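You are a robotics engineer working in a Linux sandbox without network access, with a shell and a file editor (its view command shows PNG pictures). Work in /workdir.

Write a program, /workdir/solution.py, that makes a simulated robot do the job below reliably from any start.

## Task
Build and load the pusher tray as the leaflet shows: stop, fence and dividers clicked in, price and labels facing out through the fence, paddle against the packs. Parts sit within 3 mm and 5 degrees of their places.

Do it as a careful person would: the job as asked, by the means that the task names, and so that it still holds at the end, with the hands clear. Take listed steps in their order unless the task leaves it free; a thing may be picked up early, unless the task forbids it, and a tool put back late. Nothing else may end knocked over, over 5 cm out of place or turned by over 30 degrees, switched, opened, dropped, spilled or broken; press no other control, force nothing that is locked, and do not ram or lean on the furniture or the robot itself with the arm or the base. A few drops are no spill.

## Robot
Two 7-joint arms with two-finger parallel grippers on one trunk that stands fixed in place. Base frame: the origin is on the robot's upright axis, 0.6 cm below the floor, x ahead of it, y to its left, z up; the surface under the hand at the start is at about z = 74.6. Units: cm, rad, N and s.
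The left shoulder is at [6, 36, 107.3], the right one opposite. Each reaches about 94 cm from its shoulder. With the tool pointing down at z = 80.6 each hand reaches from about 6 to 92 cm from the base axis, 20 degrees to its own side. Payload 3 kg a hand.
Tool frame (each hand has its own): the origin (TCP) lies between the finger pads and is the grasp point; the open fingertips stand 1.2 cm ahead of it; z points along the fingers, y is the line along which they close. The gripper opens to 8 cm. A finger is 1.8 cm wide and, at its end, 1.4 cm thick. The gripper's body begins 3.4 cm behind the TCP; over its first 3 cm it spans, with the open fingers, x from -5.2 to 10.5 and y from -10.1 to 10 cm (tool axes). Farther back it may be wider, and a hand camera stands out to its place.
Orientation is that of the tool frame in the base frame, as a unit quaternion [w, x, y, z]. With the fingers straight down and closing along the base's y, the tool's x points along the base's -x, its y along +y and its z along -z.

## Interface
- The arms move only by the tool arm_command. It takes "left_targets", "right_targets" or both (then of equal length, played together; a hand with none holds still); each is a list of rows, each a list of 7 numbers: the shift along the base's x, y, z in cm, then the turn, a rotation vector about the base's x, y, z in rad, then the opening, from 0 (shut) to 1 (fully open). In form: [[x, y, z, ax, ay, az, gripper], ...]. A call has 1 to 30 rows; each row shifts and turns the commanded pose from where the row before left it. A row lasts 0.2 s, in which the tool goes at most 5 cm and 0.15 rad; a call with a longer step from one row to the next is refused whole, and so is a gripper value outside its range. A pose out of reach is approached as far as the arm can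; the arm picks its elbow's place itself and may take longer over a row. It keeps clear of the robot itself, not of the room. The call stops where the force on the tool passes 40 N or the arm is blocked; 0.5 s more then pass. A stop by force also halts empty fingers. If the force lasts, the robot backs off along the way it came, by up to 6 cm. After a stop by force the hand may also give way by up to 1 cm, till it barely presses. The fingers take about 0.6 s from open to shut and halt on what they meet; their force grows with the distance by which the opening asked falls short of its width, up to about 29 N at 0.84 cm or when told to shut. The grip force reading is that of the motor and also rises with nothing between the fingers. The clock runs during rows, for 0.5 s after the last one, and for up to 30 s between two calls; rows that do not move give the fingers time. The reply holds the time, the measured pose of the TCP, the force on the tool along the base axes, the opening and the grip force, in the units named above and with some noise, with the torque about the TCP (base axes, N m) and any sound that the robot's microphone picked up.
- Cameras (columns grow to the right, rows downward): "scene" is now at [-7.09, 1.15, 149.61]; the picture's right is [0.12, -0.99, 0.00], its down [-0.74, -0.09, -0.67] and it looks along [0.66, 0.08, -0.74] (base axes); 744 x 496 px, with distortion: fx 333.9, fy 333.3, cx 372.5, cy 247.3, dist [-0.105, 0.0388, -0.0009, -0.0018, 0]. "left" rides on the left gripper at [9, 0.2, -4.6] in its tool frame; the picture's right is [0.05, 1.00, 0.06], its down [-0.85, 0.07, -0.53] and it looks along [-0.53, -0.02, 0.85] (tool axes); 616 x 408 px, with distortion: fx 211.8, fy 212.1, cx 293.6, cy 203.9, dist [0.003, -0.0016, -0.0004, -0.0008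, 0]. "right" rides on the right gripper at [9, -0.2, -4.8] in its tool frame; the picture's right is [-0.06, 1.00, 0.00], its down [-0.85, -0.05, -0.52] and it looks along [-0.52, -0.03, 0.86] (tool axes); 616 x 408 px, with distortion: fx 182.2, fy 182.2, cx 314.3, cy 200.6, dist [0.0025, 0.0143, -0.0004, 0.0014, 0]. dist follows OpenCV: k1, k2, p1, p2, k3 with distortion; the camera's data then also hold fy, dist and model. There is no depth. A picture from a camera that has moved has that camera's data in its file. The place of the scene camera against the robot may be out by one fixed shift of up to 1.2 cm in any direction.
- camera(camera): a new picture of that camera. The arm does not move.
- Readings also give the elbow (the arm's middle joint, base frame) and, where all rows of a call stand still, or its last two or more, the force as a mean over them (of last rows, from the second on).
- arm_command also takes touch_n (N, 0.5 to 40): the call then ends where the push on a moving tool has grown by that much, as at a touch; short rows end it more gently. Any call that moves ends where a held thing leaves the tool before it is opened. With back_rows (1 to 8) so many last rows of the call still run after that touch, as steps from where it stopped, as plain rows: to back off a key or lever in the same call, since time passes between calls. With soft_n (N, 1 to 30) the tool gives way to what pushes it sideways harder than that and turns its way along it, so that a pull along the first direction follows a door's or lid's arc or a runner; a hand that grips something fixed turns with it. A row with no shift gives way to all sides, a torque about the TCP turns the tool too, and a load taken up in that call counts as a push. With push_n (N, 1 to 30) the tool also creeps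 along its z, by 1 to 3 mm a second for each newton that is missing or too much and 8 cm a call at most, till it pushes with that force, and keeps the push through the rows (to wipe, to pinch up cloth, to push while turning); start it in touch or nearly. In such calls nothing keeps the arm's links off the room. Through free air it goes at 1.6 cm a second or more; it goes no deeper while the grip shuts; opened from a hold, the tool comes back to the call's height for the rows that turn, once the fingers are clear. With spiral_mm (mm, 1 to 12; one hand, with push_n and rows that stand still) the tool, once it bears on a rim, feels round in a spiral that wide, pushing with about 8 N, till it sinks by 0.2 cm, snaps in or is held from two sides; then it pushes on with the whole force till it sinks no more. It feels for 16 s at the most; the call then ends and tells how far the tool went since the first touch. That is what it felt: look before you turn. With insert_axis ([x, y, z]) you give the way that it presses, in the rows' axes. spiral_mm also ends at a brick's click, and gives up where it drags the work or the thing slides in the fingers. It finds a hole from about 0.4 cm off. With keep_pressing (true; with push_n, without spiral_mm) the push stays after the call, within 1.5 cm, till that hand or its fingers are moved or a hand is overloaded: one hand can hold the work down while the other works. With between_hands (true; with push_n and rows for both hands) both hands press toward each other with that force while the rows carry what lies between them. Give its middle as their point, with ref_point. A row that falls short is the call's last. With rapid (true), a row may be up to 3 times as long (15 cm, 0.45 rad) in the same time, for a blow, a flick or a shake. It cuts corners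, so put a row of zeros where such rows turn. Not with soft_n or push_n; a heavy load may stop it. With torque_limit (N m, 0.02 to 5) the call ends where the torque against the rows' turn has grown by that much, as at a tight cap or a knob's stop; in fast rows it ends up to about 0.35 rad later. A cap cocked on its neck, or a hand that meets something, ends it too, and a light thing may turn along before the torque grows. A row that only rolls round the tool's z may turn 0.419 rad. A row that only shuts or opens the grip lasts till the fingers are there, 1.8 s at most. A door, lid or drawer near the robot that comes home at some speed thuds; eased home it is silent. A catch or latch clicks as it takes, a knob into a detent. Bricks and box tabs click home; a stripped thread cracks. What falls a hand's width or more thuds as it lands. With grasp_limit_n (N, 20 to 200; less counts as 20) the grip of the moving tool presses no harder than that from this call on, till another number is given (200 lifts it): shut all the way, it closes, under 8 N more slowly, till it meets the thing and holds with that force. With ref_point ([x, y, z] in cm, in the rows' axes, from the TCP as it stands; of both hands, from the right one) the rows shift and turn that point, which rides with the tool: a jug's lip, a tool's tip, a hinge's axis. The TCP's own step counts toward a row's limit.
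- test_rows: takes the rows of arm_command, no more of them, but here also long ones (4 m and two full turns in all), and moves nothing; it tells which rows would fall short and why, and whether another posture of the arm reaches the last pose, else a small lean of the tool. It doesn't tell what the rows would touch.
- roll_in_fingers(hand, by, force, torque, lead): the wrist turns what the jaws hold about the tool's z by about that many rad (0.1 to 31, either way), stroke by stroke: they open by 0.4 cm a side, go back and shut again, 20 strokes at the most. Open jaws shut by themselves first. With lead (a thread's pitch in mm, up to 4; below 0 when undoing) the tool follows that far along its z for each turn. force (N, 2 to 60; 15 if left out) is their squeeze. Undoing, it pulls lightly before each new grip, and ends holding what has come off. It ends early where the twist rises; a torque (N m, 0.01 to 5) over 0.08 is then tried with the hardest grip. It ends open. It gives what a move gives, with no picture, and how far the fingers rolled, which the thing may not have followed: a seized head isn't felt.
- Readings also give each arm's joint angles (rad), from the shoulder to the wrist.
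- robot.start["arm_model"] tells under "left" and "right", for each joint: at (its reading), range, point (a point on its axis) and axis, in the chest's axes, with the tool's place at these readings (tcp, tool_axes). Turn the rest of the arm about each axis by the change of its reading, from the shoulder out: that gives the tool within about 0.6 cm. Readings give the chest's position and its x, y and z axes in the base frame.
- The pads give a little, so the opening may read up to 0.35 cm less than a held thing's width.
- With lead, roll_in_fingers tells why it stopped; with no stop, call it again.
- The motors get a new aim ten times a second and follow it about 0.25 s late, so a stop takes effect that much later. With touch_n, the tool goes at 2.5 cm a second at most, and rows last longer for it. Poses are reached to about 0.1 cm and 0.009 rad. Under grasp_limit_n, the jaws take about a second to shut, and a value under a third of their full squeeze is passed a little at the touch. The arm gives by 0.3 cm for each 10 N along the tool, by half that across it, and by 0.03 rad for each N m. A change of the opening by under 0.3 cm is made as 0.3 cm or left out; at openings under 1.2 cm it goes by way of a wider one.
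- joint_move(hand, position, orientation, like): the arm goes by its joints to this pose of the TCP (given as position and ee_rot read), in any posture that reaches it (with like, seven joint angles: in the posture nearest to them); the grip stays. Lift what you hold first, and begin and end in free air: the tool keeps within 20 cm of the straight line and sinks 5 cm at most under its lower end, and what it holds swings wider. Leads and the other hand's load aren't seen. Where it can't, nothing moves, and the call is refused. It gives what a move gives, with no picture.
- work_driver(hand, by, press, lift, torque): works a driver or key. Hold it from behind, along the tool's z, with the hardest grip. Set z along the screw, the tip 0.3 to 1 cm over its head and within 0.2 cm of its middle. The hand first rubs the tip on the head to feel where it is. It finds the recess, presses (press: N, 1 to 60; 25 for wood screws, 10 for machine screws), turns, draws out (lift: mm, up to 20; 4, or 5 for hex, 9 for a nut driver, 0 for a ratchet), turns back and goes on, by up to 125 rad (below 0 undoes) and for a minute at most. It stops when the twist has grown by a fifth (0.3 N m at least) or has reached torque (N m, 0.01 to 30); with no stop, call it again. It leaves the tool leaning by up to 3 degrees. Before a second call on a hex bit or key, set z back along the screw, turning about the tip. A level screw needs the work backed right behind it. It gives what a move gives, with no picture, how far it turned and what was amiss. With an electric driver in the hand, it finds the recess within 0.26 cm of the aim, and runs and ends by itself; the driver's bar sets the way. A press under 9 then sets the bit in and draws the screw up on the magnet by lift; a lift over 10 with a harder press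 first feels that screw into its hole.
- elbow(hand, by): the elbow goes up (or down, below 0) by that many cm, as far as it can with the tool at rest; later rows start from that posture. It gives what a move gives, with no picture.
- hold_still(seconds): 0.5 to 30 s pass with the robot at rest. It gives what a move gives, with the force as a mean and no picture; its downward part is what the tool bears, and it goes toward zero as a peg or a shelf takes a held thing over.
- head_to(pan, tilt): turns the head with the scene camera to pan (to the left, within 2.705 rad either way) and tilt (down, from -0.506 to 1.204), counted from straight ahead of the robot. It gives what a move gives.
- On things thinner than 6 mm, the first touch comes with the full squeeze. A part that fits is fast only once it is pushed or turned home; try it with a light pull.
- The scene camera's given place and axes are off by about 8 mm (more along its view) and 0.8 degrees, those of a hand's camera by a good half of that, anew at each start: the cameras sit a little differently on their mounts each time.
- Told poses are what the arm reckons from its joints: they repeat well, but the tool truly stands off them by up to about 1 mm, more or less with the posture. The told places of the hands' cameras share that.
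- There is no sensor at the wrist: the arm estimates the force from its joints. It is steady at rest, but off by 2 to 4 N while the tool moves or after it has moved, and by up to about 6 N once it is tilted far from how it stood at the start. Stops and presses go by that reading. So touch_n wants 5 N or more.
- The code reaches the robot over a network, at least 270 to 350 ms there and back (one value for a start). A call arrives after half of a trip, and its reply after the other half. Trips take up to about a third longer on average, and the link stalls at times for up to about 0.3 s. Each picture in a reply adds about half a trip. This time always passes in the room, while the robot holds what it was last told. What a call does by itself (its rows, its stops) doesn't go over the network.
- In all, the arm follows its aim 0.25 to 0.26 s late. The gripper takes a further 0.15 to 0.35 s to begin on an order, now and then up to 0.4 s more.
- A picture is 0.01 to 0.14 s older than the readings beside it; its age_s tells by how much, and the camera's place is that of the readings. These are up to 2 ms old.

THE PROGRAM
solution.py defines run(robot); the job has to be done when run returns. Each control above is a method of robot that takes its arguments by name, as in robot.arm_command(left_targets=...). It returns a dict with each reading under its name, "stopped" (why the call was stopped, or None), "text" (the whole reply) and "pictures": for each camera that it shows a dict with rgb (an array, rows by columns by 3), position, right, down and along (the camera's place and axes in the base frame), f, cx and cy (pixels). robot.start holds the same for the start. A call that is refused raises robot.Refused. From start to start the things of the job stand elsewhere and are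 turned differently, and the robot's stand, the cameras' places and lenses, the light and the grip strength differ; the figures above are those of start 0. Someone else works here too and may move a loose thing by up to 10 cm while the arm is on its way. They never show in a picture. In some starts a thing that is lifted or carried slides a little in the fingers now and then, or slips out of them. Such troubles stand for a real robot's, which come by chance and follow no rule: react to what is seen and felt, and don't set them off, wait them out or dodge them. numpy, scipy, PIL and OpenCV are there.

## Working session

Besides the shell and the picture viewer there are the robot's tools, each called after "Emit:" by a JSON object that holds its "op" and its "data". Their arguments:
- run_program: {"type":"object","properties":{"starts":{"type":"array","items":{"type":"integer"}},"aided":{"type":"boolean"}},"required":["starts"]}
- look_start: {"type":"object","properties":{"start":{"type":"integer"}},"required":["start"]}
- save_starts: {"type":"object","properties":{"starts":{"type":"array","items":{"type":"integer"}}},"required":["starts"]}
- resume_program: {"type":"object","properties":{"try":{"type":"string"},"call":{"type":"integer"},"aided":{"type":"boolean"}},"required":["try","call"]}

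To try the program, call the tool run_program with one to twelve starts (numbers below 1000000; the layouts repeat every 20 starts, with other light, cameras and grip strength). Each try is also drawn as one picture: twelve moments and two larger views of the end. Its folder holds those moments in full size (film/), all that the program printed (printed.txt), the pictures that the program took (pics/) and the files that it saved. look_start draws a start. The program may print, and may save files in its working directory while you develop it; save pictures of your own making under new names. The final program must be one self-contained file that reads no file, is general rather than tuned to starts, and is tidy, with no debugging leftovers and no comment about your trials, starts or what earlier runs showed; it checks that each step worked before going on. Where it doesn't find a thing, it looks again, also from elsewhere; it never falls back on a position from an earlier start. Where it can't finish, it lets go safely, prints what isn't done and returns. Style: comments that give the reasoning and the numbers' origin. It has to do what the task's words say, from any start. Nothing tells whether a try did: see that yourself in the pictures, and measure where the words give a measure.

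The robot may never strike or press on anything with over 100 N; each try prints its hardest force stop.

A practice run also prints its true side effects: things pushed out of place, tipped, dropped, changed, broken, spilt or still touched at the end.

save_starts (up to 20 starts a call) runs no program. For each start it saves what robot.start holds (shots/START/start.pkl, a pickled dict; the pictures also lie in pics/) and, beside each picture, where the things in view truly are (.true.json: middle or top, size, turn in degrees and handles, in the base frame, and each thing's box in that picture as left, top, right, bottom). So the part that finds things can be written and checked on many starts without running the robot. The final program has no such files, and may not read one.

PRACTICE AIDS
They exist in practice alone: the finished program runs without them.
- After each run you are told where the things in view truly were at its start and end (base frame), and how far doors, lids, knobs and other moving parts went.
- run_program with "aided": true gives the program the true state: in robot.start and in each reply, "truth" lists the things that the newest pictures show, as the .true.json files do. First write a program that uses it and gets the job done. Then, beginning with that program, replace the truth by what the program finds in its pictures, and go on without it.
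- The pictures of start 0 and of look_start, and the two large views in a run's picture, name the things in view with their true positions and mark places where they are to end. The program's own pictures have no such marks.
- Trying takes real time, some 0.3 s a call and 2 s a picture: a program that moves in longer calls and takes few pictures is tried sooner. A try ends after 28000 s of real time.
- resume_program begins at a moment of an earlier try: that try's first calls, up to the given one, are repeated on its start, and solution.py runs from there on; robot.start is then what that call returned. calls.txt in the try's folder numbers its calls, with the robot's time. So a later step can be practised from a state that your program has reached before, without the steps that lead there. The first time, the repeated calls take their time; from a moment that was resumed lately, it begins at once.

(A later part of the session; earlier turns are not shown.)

```bash
cd /workdir && cat src/d_arm.py src/e_room.py
```

```text
# ---------------------------------------------------------------------------------------------
# The arms
# ---------------------------------------------------------------------------------------------

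OPEN = 8.0                      # the gripper's full opening
ROW_CM, ROW_RAD, ROWS = 4.8, 0.145, 30      # just under what arm_command takes
DOWN = pose(axes=np.diag([-1.0, 1, -1]))    # fingers down, camera toward the robot


def beads(*strings):
    """Balls (x, y, z, radius) that overlap along each (from, to, radius)."""
    return np.array([(*centre, radius) for a, b, radius in strings
                     for centre in np.linspace(a, b, 1 + int(np.ceil(np.linalg.norm(np.subtract(b, a))
                                                                     / max(radius, 0.9))))])


# The hand as balls in the tool frame; a finger's y counts from its pad.
FINGER = beads(*[((x, 0.3, z), (x, 1.1, z), 0.3) for x in (-0.63, 0, 0.63) for z in (0.93, 0.2)],
               ((0, 0.95, -0.6), (0, 0.95, -0.6), 0.95), ((0, 1.2, -1.7), (0, 1.5, -2.8), 1.15))
HAND = beads(((0, -8.5, -5.4), (0, 8.5, -5.4), 2.1), ((0, -7.5, -9), (0, 7.5, -9), 3.0),       # body
             *[((x, -0.7, z), (x, 0.7, z), 0.7) for x, z in ((-4.6, -5.1), (-4.6, -7.5))],      # rear block
             ((-3.8, 0, -6), (-3.8, 0, -6.8), 1.4),
             *[((x, -0.7, z), (x, 0.7, z), 0.7) for x, z in ((8.55, -5.4), (9.9, -6.8))],       # camera
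             ((8.3, 0, -5.9), (9.1, 0, -6.9), 1.2), ((7, 0, -7.6), (4, 0, -8.7), 1.4),
             ((0, 0, -13), (0, 0, -27), 4.7), ((0, -6.8, -13.5), (0, 6.8, -13.5), 2.6))         # wrist


def hand_balls(tools, width):
    """Centres (pose by ball) and radii of the balls of a hand, open by one width or one for each pose."""
    balls = np.vstack([FINGER, FINGER * [1, -1, 1, 1], HAND])
    outward = np.repeat([0.5, -0.5, 0], [len(FINGER), len(FINGER), len(HAND)])[:, None] * Y
    tools = np.reshape(tools, (-1, 4, 4))
    centres = balls[:, :3] + np.reshape(width, (-1, 1, 1)) * outward
    return centres @ tools[:, :3, :3].transpose(0, 2, 1) + tools[:, None, :3, 3], balls[:, 3]


class Trouble(Exception):
    """A step did not go as planned."""


class Arm:
    """One arm: its model, its latest readings and its moves."""

    def __init__(self, robot, name, listen):
        self.robot, self.name, self.listen = robot, name, listen
        self.side = 1 if name == "left" else -1
        model = robot.start["arm_model"][name]
        chest = pose(robot.start["chest position"], np.transpose(robot.start["chest axes"]))
        self.zero = np.array(model["at"])
        self.low, self.high = np.transpose(model["range"])
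        self.points, self.axes = carry(chest, model["point"]), unit(model["axis"]) @ chest[:3, :3].T
        self.tool = chest @ pose(model["tcp"], Rotation.from_matrix(np.transpose(model["tool_axes"])).as_matrix())
        self.shoulder = self.points[0]
        self.read(robot.start)
        self.aim, self.opening = self.pose, self.width      # what was last commanded
        self.load = self.hold = None                        # the thing held, and its pose in the tool frame
        self.gripped = 0                                    # its width
        self.shunned = []                                   # tool poses at which something went wrong
        # Beside the table and high up, the hand is out of the other's way and of the scene camera's.
        self.parking = shift(38, 62 * self.side, 110) @ turn(0.6 * self.side * Z) @ DOWN

    def read(self, reply):
        w, x, y, z = reply[self.name + "_ee_rot"]
        self.pose = pose(reply[self.name + "_position"], Rotation.from_quat([x, y, z, w]).as_matrix())
        self.joints = np.array(reply[self.name + "_joint angles"])
        self.width = reply[self.name + "_width"]
        self.force = np.array(reply.get(self.name + "_mean force", reply[self.name + "_wrist_force"]))

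    def parked(self):
        return apart(self.pose, self.parking)[0] < 1

    def holding(self):
        return self.load is not None and self.width > 0.4 * self.gripped

    def check_load(self):
        if not self.holding():
            raise Trouble(f"the {self.load.kind.name} has slipped out of the fingers")

    def forward(self, joints):
        """Tool poses, and each joint's point and axis, for rows of joint angles."""
        T = np.tile(np.eye(4), (len(joints), 1, 1))
        points, axes = [], []
        for point, axis, angle in zip(self.points, self.axes, (joints - self.zero).T):
            points.append(T[:, :3, :3] @ point + T[:, :3, 3])
            axes.append(T[:, :3, :3] @ axis)
            T[:, :3, :3] = T[:, :3, :3] @ Rotation.from_rotvec(np.outer(angle, axis)).as_matrix()
            T[:, :3, 3] = points[-1] - T[:, :3, :3] @ point
        return T @ self.tool, np.stack(points, axis=1), np.stack(axes, axis=1)

    def postures(self, tools, joints=None):
        """Joint angles for tool poses, and how strained they are: elbow up, or nearest to those given.

        The strain is near 0 in an easy posture, 1 and more near a joint's end, a straight elbow
        or a straight wrist, and infinite out of reach.
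        """
        tools = np.array(tools).reshape(-1, 4, 4)
        middle = (self.low + self.high) / 2
        upright = np.array([0, 0, 1, 0, 0.05, 0, 0]) * (joints is None)
        if joints is None:
            joints = np.tile([0, 0.3, 0, 2.0, 0, 0.85, middle[6]], (len(tools), 1))
            out = tools[:, :3, 3] - 20 * tools[:, :3, 2] - self.shoulder
            joints[:, 0] = np.arctan2(out[:, 1], out[:, 0]) * self.axes[0, 2]
            now, _, axes = self.forward(joints)
            twist = Rotation.from_matrix(tools[:, :3, :3] @ now[:, :3, :3].transpose(0, 2, 1)).as_quat()
            joints[:, 6] += 2 * np.arctan2((twist[:, :3] * axes[:, 6]).sum(axis=1), twist[:, 3])
        for bias in [0.03] * 7 + [0] * 5:
            now, points, axes = self.forward(joints)
            # 30 cm weigh as much as one radian.
            miss = np.c_[(tools - now)[:, :3, 3] / 30,
                         Rotation.from_matrix(tools[:, :3, :3] @ now[:, :3, :3].transpose(0, 2, 1)).as_rotvec()]
            J = np.concatenate([np.cross(axes, now[:, None, :3, 3] - points) / 30, axes], axis=2)
            pull = bias * upright
            step = np.linalg.solve(J @ J.transpose(0, 2, 1) + np.diag(pull + 0.003 + bias),
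                                   J @ miss[..., None] - (pull * joints)[..., None])[..., 0]
            joints = joints + step / np.maximum(1, abs(step).max(axis=1, keepdims=True) / 0.6)
            joints[:, 6] = (joints[:, 6] - middle[6] + np.pi) % (2 * np.pi) - np.pi + middle[6]
        spare = np.minimum(joints - self.low, self.high - joints).min(axis=1)
        strain = (np.maximum(0, 1.3 - spare / 0.4) ** 2 + np.maximum(0, 2.6 - joints[:, 3] / 0.4) ** 2
                  + np.maximum(0, 1 - joints[:, 5] / 0.35) ** 2 + (joints[:, 4] / 1.5) ** 4)
        return joints, np.where((np.linalg.norm(miss, axis=1) < 0.004) & (spare > 0.06), strain, np.inf)

    def climb(self, tool, height, joints=None):
        """Tool poses and joint angles from that pose straight up to the height, or as far as the arm reaches."""
        lift = max(height - tool[2, 3], 0)
        tools = [up(z, tool) for z in np.linspace(0, lift, 1 + int(np.ceil(lift / 2)))]
        joints, strain = self.postures(tools, None if joints is None else np.tile(joints, (len(tools), 1)))
        count = 1 + np.isfinite(strain[1:]).cumprod().sum()
        return tools[:count], joints[:count]

    def balls(self, tools, joints, width):
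        """Centres (pose by ball) and radii of balls that fill the hand and the arm."""
        tools = np.reshape(tools, (-1, 4, 4))
        points = self.forward(np.reshape(joints, (-1, 7)))[1]
        behind_wrist = tools[:, :3, 3] - 20.7 * tools[:, :3, 2]
        centres, radii = [[part] for part in hand_balls(tools, width)]
        for a, b, count, radius in ((behind_wrist, points[:, 5], 3, 5.5), (points[:, 5], points[:, 3], 8, 8.0),
                                    (points[:, 3], points[:, 1], 5, 9.0)):
            centres.append(np.linspace(a, b, count, axis=1))
            radii.append(np.full(count, radius))
        return np.concatenate(centres, axis=1), np.concatenate(radii)

    def rows(self, poses, pace):
        rows, last = [], self.aim
        for goal in poses:
            step = step_between(last, goal)
            length = max(np.linalg.norm(step[:3]) / ROW_CM, np.linalg.norm(step[3:]) / ROW_RAD)
            count = max(1, int(np.ceil(length / pace)))
            rows += [[*map(float, step / count), float(np.clip(self.opening / OPEN, 0, 1))]] * count
            last = goal
        return rows

    def can_follow(self, poses):
        """Ask the robot whether it reaches all along these poses."""
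        try:
            reply = self.robot.test_rows(**{self.name + "_targets": self.rows(poses, np.inf)})
        except self.robot.Refused:
            return False
        return "every row is in reach" in reply["text"]

    def take_in(self, reply):
        """Note the reply to a move. Tells why the move stopped early, if it did."""
        self.listen(reply)
        if reply["stopped"]:
            self.aim = self.pose
            if "left the tool" in reply["stopped"]:     # the fingers are still closing on nothing
                self.listen(self.robot.hold_still(seconds=1.5))
        return reply["stopped"]

    def go(self, *poses, pace=1.0, **options):
        """Move through the poses at that share of full speed. Tells why it stopped early, if it did."""
        rows = self.rows(poses, pace)
        for first in range(0, len(rows), ROWS):
            stopped = self.take_in(self.robot.arm_command(**{self.name + "_targets": rows[first:first + ROWS]}, **options))
            if stopped:
                return stopped
        self.aim = poses[-1]
        return None

    def swing(self, postures, goal):
        """Move by the joints through the postures, the last being the goal's. Tells why it stopped early, if it did.

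        Rows would leave the posture to the arm, whose shoulder then drifts till it turns over.
        """
        for posture, tool in zip(postures, [*self.forward(postures)[0][:-1], goal]):
            orientation = np.roll(Rotation.from_matrix(tool[:3, :3]).as_quat(), 1)
            try:
                stopped = self.take_in(self.robot.joint_move(hand=self.name, position=tool[:3, 3].tolist(),
                                                             orientation=orientation.tolist(), like=posture.tolist()))
            except self.robot.Refused:
                note("refused", None, None, *tool[:3, 3])  # DEV
                stopped = self.go(*self.forward(np.linspace(self.joints, posture, 9))[0][1:-1], tool, pace=0.6)
            if stopped:
                return stopped
            self.aim = tool
        return None

    def set_opening(self, opening, **options):
        self.opening = opening
        return self.go(self.aim, **options)

    def aim_for(self, goal):
        """What to command for that goal, given how far the tool now stands off its aim."""
        return stepped(self.aim, step_between(self.pose, goal))

    def settle(self, goal, within=0.03):
        """Take out the millimetre by which friction in the joints leaves the tool short of its aim."""
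        for _ in range(5):
            distance, angle = apart(self.pose, goal)
            if max(distance, 8 * angle) < within or distance > 0.6:
                break
            self.go(stepped(self.aim, 0.8 * step_between(self.pose, goal)))

    def feel(self, goal, step=0.12, force=6):
        """Go toward the goal by that step a row, till something is touched. Tells whether it was."""
        for _ in range(4):
            before = self.pose
            if not self.go(goal, pace=step / ROW_CM, touch_n=force):
                return False
            # The force is only estimated, so a touch counts once the tool can't get on.
            if apart(before, self.pose)[0] < 0.1 or self.load and not self.holding():
                break
        return True
# ---------------------------------------------------------------------------------------------
# Keeping clear
# ---------------------------------------------------------------------------------------------

FAR = 4.0           # gaps wider than this are all alike
PASSING = 2.2       # gap kept at speed: the arm lags behind its aim and rounds corners
TALLEST = 11.0      # no part of the kit stands higher


class Room:
    """What is known to be in the way: the table, the things on it and the two arms."""

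    def __init__(self, arms, table):
        self.arms, self.table = arms, table
        self.things = []
        self.lost = []          # those of them that have to be sought anew
        self.footing = box((20, 110), 50, (table,))     # the part of the table on which the kit lies
        self.unseen = TALLEST   # until the table is surveyed, a pack may be anywhere

    def other(self, arm):
        return self.arms[self.arms[0] is arm]

    def of_kind(self, kind):
        return [thing for thing in self.things if thing.kind is kind]

    @property
    def track(self):
        return self.things[0]

    def holder(self, thing):
        return next((arm for arm in self.arms if arm.load is thing), None)

    def move(self, thing, to):
        """Note that a thing, with all that sits in it, is now at that pose."""
        for rider in self.things:
            if rider.base is thing:
                self.move(rider, to @ inverse(thing.pose) @ rider.pose)
        thing.pose = to

    def besides(self, thing):
        """All things but this one and what sits in it."""
        return [t for t in self.things if thing is None or thing not in (t, t.base)]

    def clashes(self, thing, others=None):
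        """Whether the thing would lie partly inside the table or another thing."""
        points = carry(thing.pose, thing.look.points)
        return points[:, 2].min() < self.table - 0.5 or any(
            (other.look.gap(carry(inverse(other.pose), points)) < -0.35).any() for other in others or self.things)

    def resting_places(self, thing):
        """Poses in which the thing can be left on free spots of the table.

        The table's edges are not known, but it surely lies between the things that stood on it.
        """
        if thing.kind is CARD:      # it can't be picked off the bare table
            return [holder.pose @ way @ thing.sized(CARD_IN_HOLDER) for holder in self.of_kind(CARD_HOLDER) for way in TWO_WAYS]
        spots = grid(self.footing.mean(axis=0), 40, 60, 1.5).reshape(-1, 3)
        sides = ConvexHull(self.footing[:, :2]).equations
        spots = spots[(spots[:, :2] @ sides[:, :2].T + sides[:, 2]).max(axis=1) < -1.5]
        room = np.min([t.gap(spots) for t in self.things], axis=0)
        rests = thing.kind.rests[:3 if thing.kind in (PADDLE, FENCE, STOP) else 1]
        places = []
        for _ in range(12):
            spot = spots[room.argmax()]
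            room[np.linalg.norm(spots - spot, axis=1) < 10] = 0
            places += [thing.resting(rest, spot, angle) for rest in rests for angle in np.arange(0, 360, 30) * DEG]
        points = thing.body.points[::5]
        gaps = self.gaps_to([t for t in self.things if t is not thing],
                            np.reshape([carry(T, points) for T in places], (-1, len(points), 3)), 0)
        return [T for T, gap in zip(places, gaps) if gap > 2]

    def crowding(self, thing, place):
        """How much the thing would hinder a hand, 10 cm wide to each side, at the other parts."""
        middle = carry(place, thing.body.middle)
        return sum(max(0, 17 - t.gap(middle)) / 2 for t in self.things
                   if t is not thing and t.kind in (TRACK, PADDLE, SPRING, FENCE, STOP, CARD, DIVIDER))

    def gaps_to(self, things, centres, radii):
        """For each row of balls, its least gap to the things and to the room around the table."""
        x, y, z = np.moveaxis(centres, 2, 0).copy()
        radii = np.broadcast_to(radii, x.shape)
        # There may be a wall right behind the kit, and signs as tall as the leaflet on the next tables.
        low, high = self.footing.min(axis=0), self.footing.max(axis=0)
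        aside, height = np.maximum(low[1] - y, y - high[1]), z - self.table
        around = np.minimum(high[0] + 8 - x, np.maximum(height - 30, 0.7 * (height + 11 - aside)))
        gaps = np.minimum(around - radii, FAR)
        within = radii + FAR
        for thing in things:
            corners = carry(thing.pose, thing.body.corners)
            middle, half = (corners.max(axis=0) + corners.min(axis=0)) / 2, np.ptp(corners, axis=0) / 2
            near = np.nonzero((abs(x - middle[0]) - half[0] < within) & (abs(y - middle[1]) - half[1] < within)
                              & (z - middle[2] - half[2] < within))
            gaps[near] = np.minimum(gaps[near], thing.gap(centres[near]) - radii[near])
        return gaps.min(axis=1)

    def gaps_to_other_arm(self, arm, centres, radii):
        other = self.other(arm)
        theirs, sizes = other.balls(other.pose, other.joints, other.width)
        mine, big = radii > 0.9, sizes > 0.9
        between = cdist(centres[:, mine].reshape(-1, 3), theirs[0, big]) - sizes[big]
        # The robot holds its arms apart by itself and would fall short; leave it 2 cm more.
        return (between.min(axis=1).reshape(len(centres), -1) - radii[mine]).min(axis=1) - 2

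    def passing_gaps(self, arm, tools, joints):
        """Least gaps of the arm, with what it holds, to everything else, for each tool pose."""
        others = self.besides(arm.load)
        centres, radii = arm.balls(tools, joints, max(arm.width, arm.opening))
        gaps = [self.gaps_to(others, centres, radii), self.gaps_to_other_arm(arm, centres, radii),
                (centres[..., 2] - radii).min(axis=1) - self.table - self.unseen]
        if arm.load:
            points = np.array([carry(T @ arm.hold, arm.load.body.points[::3]) for T in tools])
            gaps += [self.gaps_to(others, points, 0), points[..., 2].min(axis=1) - self.table]
        return np.min(gaps, axis=0)

    def route(self, arm, goal):
        """The lowest clear way to the goal: straight up, across by the joints, and straight down.

        Gives the tool poses at both ends of the way across and the postures along it, or None.
        """
        ends, (last, strain) = (arm.aim, goal), arm.postures(goal)
        if np.isinf(strain[0]):
            return None
        at_ends = self.passing_gaps(arm, ends, [arm.joints, last[0]])
        for height in min(T[2, 3] for T in ends) + np.array([0, 3, 6, 9, 13, 17, 22, 28, 35]):
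            (rise, rising), (fall, falling) = arm.climb(arm.aim, height, arm.joints), arm.climb(goal, height)
            # Legs of one radian at most keep the tool as near to their chords as joint_move wants.
            legs = 1 + int(abs(falling[-1] - rising[-1])[:6].max())
            arched = min(rise[-1][2, 3], fall[-1][2, 3]) < height - 1       # an end is too far off to be raised
            keys = np.linspace(rising[-1], falling[-1], 1 + max(legs, 3 * arched))
            if arched:
                keys[1:-1] = [arm.climb(T, height, q)[1][-1] for T, q in zip(arm.forward(keys)[0], keys)][1:-1]
            # So many cm, at most, does the hand move for one radian of each joint.
            count = 1 + int((abs(np.diff(keys, axis=0)) * [80, 80, 60, 60, 35, 35, 12]).max() / 2.5)
            across = np.vstack([np.linspace(a, b, 1 + count)[1:] for a, b in zip(keys, keys[1:])])
            tools, joints = np.array([*rise, *arm.forward(across)[0][:-1], *fall]), [*rising, *across[:-1], *falling]
            # Near its ends, a way need be no freer than the end itself.
            wanted = np.min([np.minimum(PASSING, gap - 0.3 + 0.12 * np.linalg.norm((tools - end)[:, :2, 3], axis=1))
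                             for gap, end in zip(at_ends, ends)], axis=0)
            if (self.passing_gaps(arm, tools, joints) >= wanted).all():
                return rise[-1], fall[-1], keys[1:]
        return None

    def travel(self, arm, goal, then=()):
        """Take the arm to the goal. Tells whether there is a way, and it reaches the poses meant to follow."""
        route = self.route(arm, goal)
        if not route:
            return False
        lifted, over, postures = route
        pace, stopped = 0.5 if arm.load else 0.8, None
        if lifted[2, 3] > arm.aim[2, 3] or not arm.load and abs(arm.width - arm.opening) > 0.3:
            stopped = arm.go(lifted, pace=pace)
        stopped = stopped or arm.swing(postures, over)
        if not stopped and over[2, 3] > goal[2, 3]:
            stopped = arm.go(goal, pace=pace)
        distance, angle = apart(arm.pose, goal)
        if stopped or distance > 1 or angle > 3 * DEG:
            arm.aim = arm.pose
            raise Trouble(stopped or f"the {arm.name} arm fell short")
        return not then or arm.can_follow(then)

    def park(self, arm):
        if not arm.parked() and not self.travel(arm, arm.parking):
            arm.feel(shift(z=8) @ arm.aim, step=0.5, force=10)
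            if not self.travel(arm, arm.parking):
                raise Trouble(f"the {arm.name} arm has no way out")

    def make_way(self, arm, tools):
        """Park the other arm if it is near any of these tool poses."""
        joints = arm.postures(tools)[0]
        if self.gaps_to_other_arm(arm, *arm.balls(tools, joints, OPEN)).min() < PASSING:
            self.park(self.other(arm))

    def bring(self, arm, goal, then=()):
        """Travel, with the other arm out of the way; an empty hand may start afresh from its parking place."""
        self.make_way(arm, [goal, *then])
        for first in (None, self.other(arm), None if arm.load else arm):
            if first:
                self.park(first)
            if self.travel(arm, goal, then):
                return
        arm.shunned += [goal, *then]
        raise Trouble(f"the {arm.name} arm has no clear way")
```

```bash
cd /workdir && cat src/f_plan.py src/g_eyes.py
```

```text
# ---------------------------------------------------------------------------------------------
# Choosing grasps. A thing that lies on the wrong face, or within the wrong arm's reach, is set
# down on the way and taken anew; a pack that leaves the hand no room is set aside first.
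# ---------------------------------------------------------------------------------------------

SLACK = 0.6         # least room between open fingers and a thing, both sides together
BRUSHING = 0.6      # a hand that comes nearer than this to a pack might knock it over
DETOUR = 4.0        # cost of one more move; a barely usable grasp costs about as much

# grasp: the tool's pose in the thing's frame as it lies. hold: the thing's pose in the shut hand.
Move = collections.namedtuple("Move", "arm grasp hold width place final blockers")


class Grasps:
    """Tool poses in a thing's frame, each with the width between the fingers and a cost."""

    def __init__(self, rows):
        self.tools, self.widths, self.costs = map(np.array, zip(*rows))


def pinches_of(thing):
    """Each pinch of the thing, from all round its closing axis, as far as the thing leaves room."""
    pad = np.array([(x, 0, z) for x in np.linspace(-0.8, 0.8, 7) for z in np.linspace(-0.4, 1.1, 7)])
    for point, axis, width, cost in thing.kind.pinches:
        width, ahead = width * thing.scale, np.roll(axis, 1)
        tools = [thing.sized(pose(point, np.c_[np.cross(y, ahead), y, ahead])) @ turn(angle * Y)
                 for y in (axis, -axis) for angle in np.arange(0, 360, 5) * DEG]
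        # The hand has to stay clear of the thing's other parts even if it comes 2 mm off.
        centres, radii = hand_balls([T @ shift(x, 0, 0.15) for T in tools for x in (-0.15, 0.15)], width + 0.2)
        for tool, gap in zip(tools, (thing.body.gap(centres) - radii).reshape(len(tools), -1).min(axis=1)):
            covered = (thing.body.gap(carry(tool, pad + (width / 2 - 0.05) * Y)) < 0).mean() if gap > 0.03 else 0
            if covered > 0.2:
                yield tool, width, cost + (1 - covered) ** 2


def grasp_costs(room, thing, grasps, places, movable=(), wanted=True):
    """Cost of each grasp (place by arm by grasp) with the thing at each place; infinite where it can't be."""
    tools = np.reshape(places, (-1, 1, 4, 4)) @ grasps.tools
    costs = np.full((len(places), 2, len(grasps.tools)), np.inf)
    # The hand comes and leaves straight from above, so the fingers have to close about level.
    lean = np.arccos(np.clip(-tools[..., 2, 2], -1, 1))
    place, grasp = np.nonzero(wanted & (lean < 73 * DEG) & (abs(tools[..., 2, 1]) < 0.4))
    centres, radii = hand_balls(tools[place, grasp], grasps.widths[grasp] + SLACK)
    over_table = (centres[..., 2] - radii).min(axis=1) - room.table
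    usable = over_table > 0.1
    gaps = np.zeros(len(place))
    gaps[usable] = room.gaps_to([t for t in room.things if t not in (thing, *movable)], centres[usable], radii)
    usable &= gaps > 0.05
    if not usable.any():
        return costs
    place, grasp, centres = place[usable], grasp[usable], centres[usable]
    base = grasps.costs[grasp] + lean[place, grasp] ** 2 + 0.3 / (gaps[usable] + 0.1) + 0.1 / over_table[usable]
    for other in movable:
        gaps = room.gaps_to([other], centres, radii)
        base += np.where(gaps < BRUSHING, 1.5 * DETOUR, 0.2 * (FAR - gaps))
    for number, arm in enumerate(room.arms):
        joints, strain = arm.postures(tools[place, grasp])
        links, sizes = arm.balls(tools[place, grasp], joints, 0)
        links, sizes = links[:, len(radii):], sizes[len(radii):]
        gaps = np.minimum(room.gaps_to(room.things, links, sizes), (links[..., 2] - sizes).min(axis=1) - room.table)
        for T in arm.shunned:       # what went wrong once is not tried again while there is another way
            strain += 2 * (np.linalg.norm((tools[place, grasp] - T) * [3, 3, 3, 1], axis=(1, 2)) < 1)
        costs[place, number, grasp] = np.where(gaps > 1, base + 1.5 * strain, np.inf)
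    return costs


def ways_to_take(thing):
    """How the thing may be taken to lie, in its own frame, and at what cost."""
    yield from ((way, 0) for way in thing.kind.ways)
    if thing.kind is CARD:
        # At the very end of the arm's reach the hand has to lean across the card. The fingers
        # then tip the card, and its light holder rocks a little till the card is out.
        pinch = thing.sized(pose(CARD.pinches[0][0]))
        for angle in (-20, -15, -10, -5, 5, 10, 15, 20):
            yield pinch @ turn(angle * DEG * X) @ inverse(pinch), abs(angle) * DETOUR / 5


def plan(room, thing, goals, drawbacks=0, movable=()):
    """The next move on the cheapest way that takes the thing to one of the goals, each with its drawback."""
    holder = room.holder(thing)
    rows = list(pinches_of(thing))
    grasps = Grasps(rows + [(inverse(holder.hold), holder.width, 0)] if holder else rows)
    ways, extra = map(np.array, zip(*ways_to_take(thing)))
    if holder:
        take = np.full((1, 2, len(grasps.tools)), np.inf)
        take[0, room.arms.index(holder), -1] = 0
    else:
        take = grasp_costs(room, thing, grasps, thing.pose @ ways, movable) + extra[:, None, None]

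    places = goals
    onward = put = grasp_costs(room, thing, grasps, goals, movable) + np.reshape(drawbacks, (-1, 1, 1))
    # A single stop needs only the grasps that work at either end; more stops need them all.
    at_ends = np.isfinite(np.concatenate([take, put])).any(axis=(0, 1))
    for stops, wanted, worth in ((1, at_ends, DETOUR), (3, True, 3 * DETOUR)) if thing.kind is not CARD else ():
        if (take.min(axis=0) + onward.min(axis=0, initial=np.inf)).min() > take.min() + put.min(initial=np.inf) + worth:
            rests = room.resting_places(thing)
            there = grasp_costs(room, thing, grasps, rests, movable, wanted)
            if holder and np.isinf(there[..., -1]).all():
                # It has slid so that the hand would meet the table first: it is let go from just above.
                held = np.arange(len(grasps.tools)) == len(rows)
                there = np.minimum(there, grasp_costs(room, thing, grasps, up(1.5, np.array(rests)), movable, held))
            places, onward = goals + rests, put
            for _ in range(stops):
                remaining = (there + onward.min(axis=0)).min(axis=(1, 2)) + DETOUR
                onward = np.concatenate([put, there + remaining[:, None, None]])

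    total = take.min(axis=0) + onward.min(axis=0, initial=np.inf)
    if np.isinf(total.min()):
        raise Trouble(f"there is no way to move the {thing.kind.name}")
    arm, grasp = np.unravel_index(total.argmin(), total.shape)
    way, place, tool = ways[take[:, arm, grasp].argmin()], onward[:, arm, grasp].argmin(), grasps.tools[grasp]
    hand = hand_balls([thing.pose @ way @ tool, places[place] @ tool], grasps.widths[grasp] + SLACK)
    plan.cost = (total.min(), take[:, arm, grasp].min())  # DEV
    return Move(room.arms[arm], way @ tool, inverse(tool), grasps.widths[grasp], places[place], place < len(goals),
                [other for other in movable if room.gaps_to([other], *hand).min() < BRUSHING])


def card_costs(room, card, places, goal):
    """For each place of the card, the cost of taking it to the goal in one move, packs aside."""
    grasps, packs = Grasps(pinches_of(card)), room.of_kind(PACK)
    costs = grasp_costs(room, card, grasps, places, packs) + grasp_costs(room, card, grasps, [goal], packs)
    return costs.min(axis=(1, 2))


def within_one_reach(room, card, goal):
    return np.isfinite(card_costs(room, card, [card.pose @ way for way, _ in ways_to_take(card)], goal)).any()


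def handing_places(room, card, goal):
    """Places for the card's holder from which one hand can take the card to the goal, with their costs."""
    places = room.resting_places(card.base)
    return places, card_costs(room, card, [T @ inverse(card.base.pose) @ card.pose for T in places], goal)
# ---------------------------------------------------------------------------------------------
# Looking: where to hold the cameras, and keeping the room's things up to date
# ---------------------------------------------------------------------------------------------

FOUND = 0.5         # the least merit of a thing that is really there
SUPPORTED = 0.4     # the least edge support of a thing that is where it was expected
ROUGHLY = spread((2, 2, 0), (0, 0, 0.2), 0.07)
FROM_AFAR = 12, 8, 5, 3, 2, 2       # reaches for a fit that may begin a centimetre or so off
TRACK_FREEDOM = spread((0.3, 0.3, 0.01), (0.0003, 0.0003, 0.03))
# How much a part can shift and turn where it sits, along its own axes.
PLAY = {PADDLE: ((0.5, 0.02, 0.02), 0.002), SPRING: (0.1, 0.01), CARD: ((0.1, 0.05, 0.005), (0.02, 0.005, 0.01)),
        PACK: ((0.3, 0.3, 0.03), (0.005, 0.005, 0.05))}


class Eyes:
    def __init__(self, robot, room):
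        self.robot, self.room = robot, room
        pictures = robot.start["pictures"]
        self.cameras = {name: Camera(name, picture) for name, picture in pictures.items()}
        self.mounts = {arm: inverse(arm.pose) @ told_pose(pictures[arm.name]) for arm in room.arms}

    def picture(self, arm=None):
        """A view from that arm's camera, or from the scene camera."""
        name = arm.name if arm else "scene"
        picture = self.robot.camera(camera=name)["pictures"][name]
        balls = [a.balls(a.pose, a.joints, a.width) for a in self.room.arms]
        return View(self.cameras[name], picture, [(centres[0], radii) for centres, radii in balls],
                    self.area(self.room.footing.mean(axis=0) - 4 * X, 23, 42, 2).reshape(-1, 3))

    def area(self, middle, half_x, half_y, step=0.6):
        return grid((*middle[:2], self.room.table), half_x, half_y, step)

    def look(self, arm, points, bearings, elevation, distance):
        """A view of the points, as nearly as can be along one of the bearings, that steep and from that far."""
        room, points = self.room, np.reshape(points, (-1, 3))
        bearing, steep, extra, nod = np.reshape(np.meshgrid(
            bearings[0] + np.arange(0, 360, 18) * DEG, np.arange(elevation % 12 + 18, 90, 12) * DEG,
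            (0, 6, 13, 22), (0, 20 * DEG)), (4, -1))
        level = np.c_[np.cos(bearing), np.sin(bearing), 0 * bearing]
        sight, along = [level * np.cos(a)[:, None] - np.outer(np.sin(a), Z) for a in (steep, steep + nod)]
        eyes = np.tile(np.eye(4), (len(level), 1, 1))
        eyes[:, :3] = np.stack([np.cross(Z, level), np.cross(along, np.cross(Z, level)), along,
                                points.mean(axis=0) - sight * (distance + extra)[:, None]], axis=2)
        tools = eyes @ inverse(self.mounts[arm])
        joints, strain = arm.postures(tools)
        off_bearing = np.arccos(np.cos(np.subtract.outer(bearing, bearings)).max(axis=1))
        costs = 2 * strain + off_bearing / (25 * DEG) + abs(steep / DEG - elevation) / 14 + extra / 8 + nod
        for T in arm.shunned:
            costs += 3 * (np.linalg.norm((tools - T)[:, :3, 3], axis=1) < 6)
        choices = []
        for number in np.argsort(costs):
            if np.isinf(costs[number]) or len(choices) > 5 and costs[number] > sorted(choices)[5][0]:
                break
            if room.passing_gaps(arm, tools[[number]], joints[[number]])[0] > 2.5:
                hidden = self.hidden(points, eyes[number], arm.balls(tools[number], joints[number], OPEN), arm)
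                choices.append((costs[number] + 8 * hidden.mean(), number))
        if not arm.load:
            arm.opening = OPEN
        for _, number in sorted(choices)[:6]:
            if room.travel(arm, tools[number]):
                return self.picture(arm)
        return None

    def hidden(self, points, eye, own_balls, arm):
        """Which points a camera at that pose would not see for the arms or the things."""
        other, place = self.room.other(arm), eye[:3, 3]
        rays, far = unit(points - place), np.linalg.norm(points - place, axis=1)
        hidden = np.zeros(len(points), bool)
        for centres, radii in (own_balls, other.balls(other.pose, other.joints, other.width)):
            ahead = rays @ (centres[0] - place).T
            across = ((centres[0] - place) ** 2).sum(axis=1) - ahead ** 2
            hidden |= ((across < radii ** 2) & (ahead > 2.5) & (ahead < far[:, None])).any(axis=1)
        for thing in self.room.things:
            if thing.gap(points).min() > 0.05:      # not the one that is being looked at
                back = inverse(thing.pose)
                hidden |= thing.body.hides(carry(back, place), carry(back, points), 0)
        return hidden

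    def sweep(self, arm, sights):
        """Views for rows of (point, bearing outward from the shoulder's, elevation, distance), in degrees."""
        self.room.park(self.room.other(arm))
        views = []
        for point, bearing, elevation, distance in sights:
            out = point - arm.shoulder
            views.append(self.look(arm, point, [np.arctan2(out[1], out[0]) + bearing * DEG * arm.side], elevation, distance))
        return [view for view in views if view]

    def nearer_arm(self, point):
        return min(self.room.arms, key=lambda arm: np.linalg.norm(point - arm.shoulder))

    def views_of_table(self, round_):
        """Four views by each hand, of the table before the track and beside it; other ones in each round."""
        middle, views = self.room.track.middle, []
        for arm in self.room.arms:
            views += self.sweep(arm, [(middle + (x, y * arm.side, 2), bearing - 35 * round_, elevation, 36 + 4 * round_)
                                      for x, y, bearing, elevation in
                                      ((-17, 6, 20, 78), (14, 30, 0, 65), (0, 32, 50, 60), (-12, 30, 0, 75))])
        return views

    # The first look round

    def find_track_and_leaflet(self):
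        """Both are large enough for the scene camera, which tells the hands where they may go."""
        room = self.room
        for head in (None, (0, 0.95), (0.35, 0.85), (-0.35, 0.85)):
            if head:
                self.robot.head_to(pan=head[0], tilt=head[1])
            scene = [self.picture()]
            found = find(Thing(TRACK, 1, np.eye(4)), TRACK.rests[:1], self.area(60 * X, 32, 45, 1), scene, [], ROUGHLY)
            if found and found[0].merit > 0.7 * FOUND:
                room.things = found[:1]
                room.footing = box((-28, 45), 45, (0,)) + room.track.pose[:3, 3]
                self.find_leaflet(scene)
                if room.of_kind(LEAFLET):
                    return scene
        raise Trouble("the track and the leaflet are not to be seen")

    def find_leaflet(self, views):
        """It stands behind the track."""
        room, page = self.room, Thing(LEAFLET, 1, np.eye(4))
        poses = [T for y in (-15, 0, 15)
                 for T in guesses(page, ONE_WAY, room.track.pose[:3, 3] + (26, y, 0), views, room.things, 2)]
        found = ranked(measure(page.moved(T), views, room.things, ROUGHLY, FROM_AFAR) for T in poses)
        # Its three columns of drawings are much alike, so a match may be one column off.
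        found += [measure(page.moved(page.pose @ shift(y=y * page.scale)), views, room.things, ROUGHLY, FROM_AFAR)
                  for page in found[:2] for y in (-13, 0, 13)]
        note("search", page, ranked(found)[0] if found else None)  # DEV
        room.things += [page for page in ranked(found) if page.merit > FOUND and not room.clashes(page)][:1]

    def calibrate(self, round_):
        """Views from all sides give the track's pose and size, the table's height and how the cameras sit."""
        room, close = self.room, []
        track, leaflet = room.things[0], room.things[1:]
        for arm in room.arms:
            close += self.sweep(arm, [(track.middle, bearing + 15 * round_, elevation, distance) for bearing, elevation,
                                      distance in ((-55, 60, 29), (0, 45, 34), (10, 80, 25), (75, 58, 29))])
        views = close + self.views_of_table(0)
        cameras = [self.cameras[arm.name] for arm in room.arms]
        freedom = spread((3, 3, 1.5), (0.001, 0.001, 0.1), 0.07)
        for guess in find(track, TRACK.rests[:1], self.area(track.middle, 14, 14, 1), close, [], ROUGHLY)[:1] + [track]:
            guess = guess.moved(guess.pose)
            fit({guess: freedom}, close, leaflet, (24, 16, 10, 6, 4), cameras)
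            # Only the rail tells the track's front from its rear.
            guess = ranked(measure(guess.moved(guess.pose @ way), close, []) for way in TWO_WAYS)[0]
            fit({guess: freedom}, close, leaflet, (4, 3, 2), cameras)
            # Only views from farther off tell a small track from cameras that sit farther back.
            fit({guess: freedom}, views, leaflet, (7, 5, 4, 3, 3, 2, 2, 2), cameras)
            note("calibrate", track, guess, guess.scale)  # DEV
            if guess.support > 0.6 and len(close) > 5:
                track.resize(guess.scale)
                track.pose = pose(guess.pose[:3, 3]) @ turn(np.arctan2(guess.pose[1, 0], guess.pose[0, 0]) * Z)
                room.table = room.footing[:, 2] = track.pose[2, 3]
                return views
            for owner in [*cameras, *views]:
                owner.error = np.eye(4)
        raise Trouble("the track could not be measured")

    def find_parts(self, views):
        """Find the loose parts, the plainest first, so that each is out of the way of the next search."""
        room = self.room
        missing = [Thing(kind, room.track.scale, np.eye(4)) for kind in
                   (DIVIDER, DIVIDER, PADDLE, STOP, SPRING_HOLDER, CARD_HOLDER, PACK, PACK, PACK, FENCE)]
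        for round_ in range(3):
            views = self.views_of_table(round_) if round_ else views
            found = []
            for thing in missing:
                if self.search(thing, self.area(room.track.middle, 34, 54), views):
                    room.things.append(thing)
                    found.append(thing)
            for thing in found:     # once more, now that it is known what hides what
                self.search(thing, self.area(thing.middle, 1.2, 1.2), views)
                missing.remove(thing)
            if not missing:
                break
        for kind, holder_kind, seat in ((SPRING, SPRING_HOLDER, SPRING_IN_HOLDER), (CARD, CARD_HOLDER, CARD_IN_HOLDER)):
            for holder in room.of_kind(holder_kind):
                room.things.append(Thing(kind, holder.scale, holder.pose @ holder.sized(seat)))
                room.things[-1].base = holder
        if missing:
            raise Trouble("not found: " + ", ".join(thing.kind.name for thing in missing))
        room.footing = np.vstack([carry(thing.pose, thing.body.corners) for thing in room.things])
        room.footing[:, 2], room.unseen = room.table, 0

    # Looking again

    def search(self, thing, area, views, fallen=False):
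        """Seek a thing in an area of the table. Tells whether it was found.

        Mostly it lies on its usual face; else on another; and if it fell, maybe on or against other things.
        """
        room, rests = self.room, thing.kind.rests
        usual = rests[int(thing.kind in (FENCE, STOP))]
        others = room.besides(thing)
        found = find(thing, [usual], area, views, others)
        if thing.kind is not TRACK and (fallen or not found or found[0].merit < 0.6):
            for rest in rests:
                for candidate in find(thing, [rest], area, views, others) if rest is not usual else ():
                    candidate.merit -= 0 if fallen else 0.1
                    found.append(candidate)
        for candidate in ranked(found)[:6] if fallen else ():
            found.append(measure(tumbled(candidate, views, others), views, others, ANYHOW))
            found[-1].merit -= 0.03     # the freer fit is always a little better
        best = next((candidate for candidate in ranked(found) if not room.clashes(candidate, others)), None)
        note("search", thing, best)  # DEV
        if not best or best.merit < FOUND:
            return False
        thing.base = None
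        room.move(thing, best.pose)
        return True

    def confirm(self, thing, views):
        """Whether the views show the thing about where it was; if so, its pose is brought up to date."""
        if thing.base and not self.confirm(thing.base, views):
            return False
        if thing.kind is TRACK:
            freedom = TRACK_FREEDOM
        elif thing.base:
            freedom = spread(*PLAY.get(thing.kind, (0.1, 0.01)), frame=thing.pose)
        else:
            freedom = ON_TABLE
        seen = measure(thing, views, self.room.things, freedom, (6, 4, 3, 2) if thing.base else (10, 6, 4, 3, 2))
        note("confirm", thing, seen, seen.merit, facing(seen, views, self.room.besides(thing)))  # DEV
        if seen.support < SUPPORTED:
            return False
        self.room.move(thing, seen.pose)
        return True

    def strayed(self, view):
        """The loose things that this view should show well, and does not."""
        room = self.room
        for thing in room.things:
            if not thing.base and thing.kind not in (LEAFLET, TRACK, SPRING, CARD) and not room.holder(thing):
                others, points = room.besides(thing), carry(thing.pose, thing.look.points[::4])
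                clear = sample(view.uncovered(others), view.project(points)).mean()
                if clear > 0.8 and unit(view.eye - thing.middle)[2] > 0.45:
                    if agreement(thing, [view], others) < 0.25:
                        note("STRAYED", thing, None, agreement(thing, [view], others))  # DEV
                        yield thing

    def locate(self, thing):
        """Find a thing that is not where it was: first from close above that place, then on the whole table."""
        around = np.r_[thing.middle[:2], self.room.table + 2]
        for round_ in range(4):
            if round_ < 2:
                views = self.sweep(self.nearer_arm(around), [(around, bearing + 40 * round_, elevation, 30)
                                                             for bearing, elevation in ((-50, 58), (0, 85), (50, 58))])
                area = self.area(around, 18, 18)
            else:
                views, area = self.views_of_table(round_ - 2), self.area(self.room.track.middle, 34, 54)
            if not views:
                continue
            if thing.base:
                near, carrier = best_views(thing.middle, views), thing.carrier
                if (self.confirm(carrier, near) or self.search(carrier, area, views)) and self.confirm(thing, near):
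                    return
            if self.search(thing, area, views, fallen=True):
                return
        raise Trouble(f"the {thing.kind.name} is nowhere to be seen")

    def find_lost(self):
        while self.room.lost:
            self.locate(self.room.lost[-1])
            self.room.lost.pop()

    def read_card(self, card):
        """Turn the card's pose so that its printed side, which has the green band, is where it is seen."""
        arm, views = self.nearer_arm(card.middle), []
        self.room.park(self.room.other(arm))
        sides = [card.moved(card.pose @ way) for way in TWO_WAYS]
        bearings = [np.arctan2(side.pose[1, 1], side.pose[0, 1]) for side in sides]
        others = [t for t in self.room.things if t not in (card, card.base)]
        for _ in range(3):
            view = self.look(arm, carry(card.pose, card.look.points[::6]), bearings, 40, 18)
            if not view or not self.confirm(card, [view]):
                return False
            front = card.moved(card.pose @ TWO_WAYS[int((view.eye - card.middle) @ card.pose[:3, 1] > 0)])
            band = carry(front.pose, card.scale * (grid(0, 2.5, 0.5, 0.25).reshape(-1, 3)[:, [0, 2, 1]] + (0, -0.1, 4.6)))
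            shown = view.sees(band, others)
            if shown.mean() > 0.5 and unit(front.middle - view.eye) @ front.pose[:3, 1] > 0.25:
                green = sample(view.map_of("green"), view.project(band[shown])).mean()
                note("card", card, None, green)  # DEV
                card.pose = front.pose @ TWO_WAYS[int(green < 0.2)]
                return True
            arm.shunned.append(arm.pose)
        return False

    def views_of_load(self, arm):
        """The hand's own camera sees a flat part edge on; the other hand looks at its face."""
        load = arm.load
        bearings = np.arctan2(arm.pose[1, 1], arm.pose[0, 1]) + np.array([25, -25, 155, -155]) * DEG
        points = carry(load.pose, load.look.points[::max(1, len(load.look.points) // 30)])
        views = [self.look(self.room.other(arm), points, bearings, 35, 22), self.picture(arm)]
        arm.check_load()
        return [view for view in views if view]

    def measure_load(self, arm, views, with_track):
        """See how the load sits in the fingers, in which it may have slid. Tells whether it was seen.

        The track is measured in the same views, so that errors of the cameras' poses cancel.
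        """
        room, load = self.room, arm.load
        others = [t for t in room.things if t not in (load, room.track)]
        turning = load.kind is not SPRING       # it is round, so that its turn neither shows nor matters

        def fitted(start, give, reaches):
            slip = spread((0.6 * give, 0.05, 0.6 * give), (0.015, 0.12 * give * turning, 0.015), frame=arm.pose)
            slip[:3, 3:6] = np.cross(slip[3:6, 3:6].T, (start - arm.pose)[:3, 3]).T     # it turns about the pads
            pair = load.moved(start), room.track.moved(room.track.pose)
            fit(dict(zip(pair, (slip, TRACK_FREEDOM)[:1 + with_track])), views, others, reaches)
            return pair

        seen, track = fitted(load.pose, 0.25, (6, 4, 3, 2, 2))
        first = seen  # DEV
        if seen.support < 0.72:
            turned = [arm.pose @ turn(angle * turning * Y) @ arm.hold for angle in np.arange(-15, 16) * 6 * DEG]
            offsets = lattice(3, 0, 3) @ arm.pose[:3, :3].T
            number, offset = np.unravel_index(match(load, turned, offsets, views, others).argmax(), (31, len(offsets)))
            starts = [load.pose, pose(offsets[offset]) @ turned[number], turned[13], turned[17],
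                      up(-0.7, load.pose), up(-1.5, load.pose)]
            slid = max((fitted(T, 1, FROM_AFAR) for T in starts), key=lambda pair: pair[0].support)
            if slid[0].support > max(seen.support + 0.05, 0.5):
                seen, track = slid
        note("load", load, seen, first.support, track.support if with_track else 0)  # DEV
        if seen.support < SUPPORTED or with_track and track.support < SUPPORTED:
            return False
        arm.hold = inverse(arm.pose) @ seen.pose
        room.move(load, seen.pose)
        room.move(room.track, track.pose)
        return True
```

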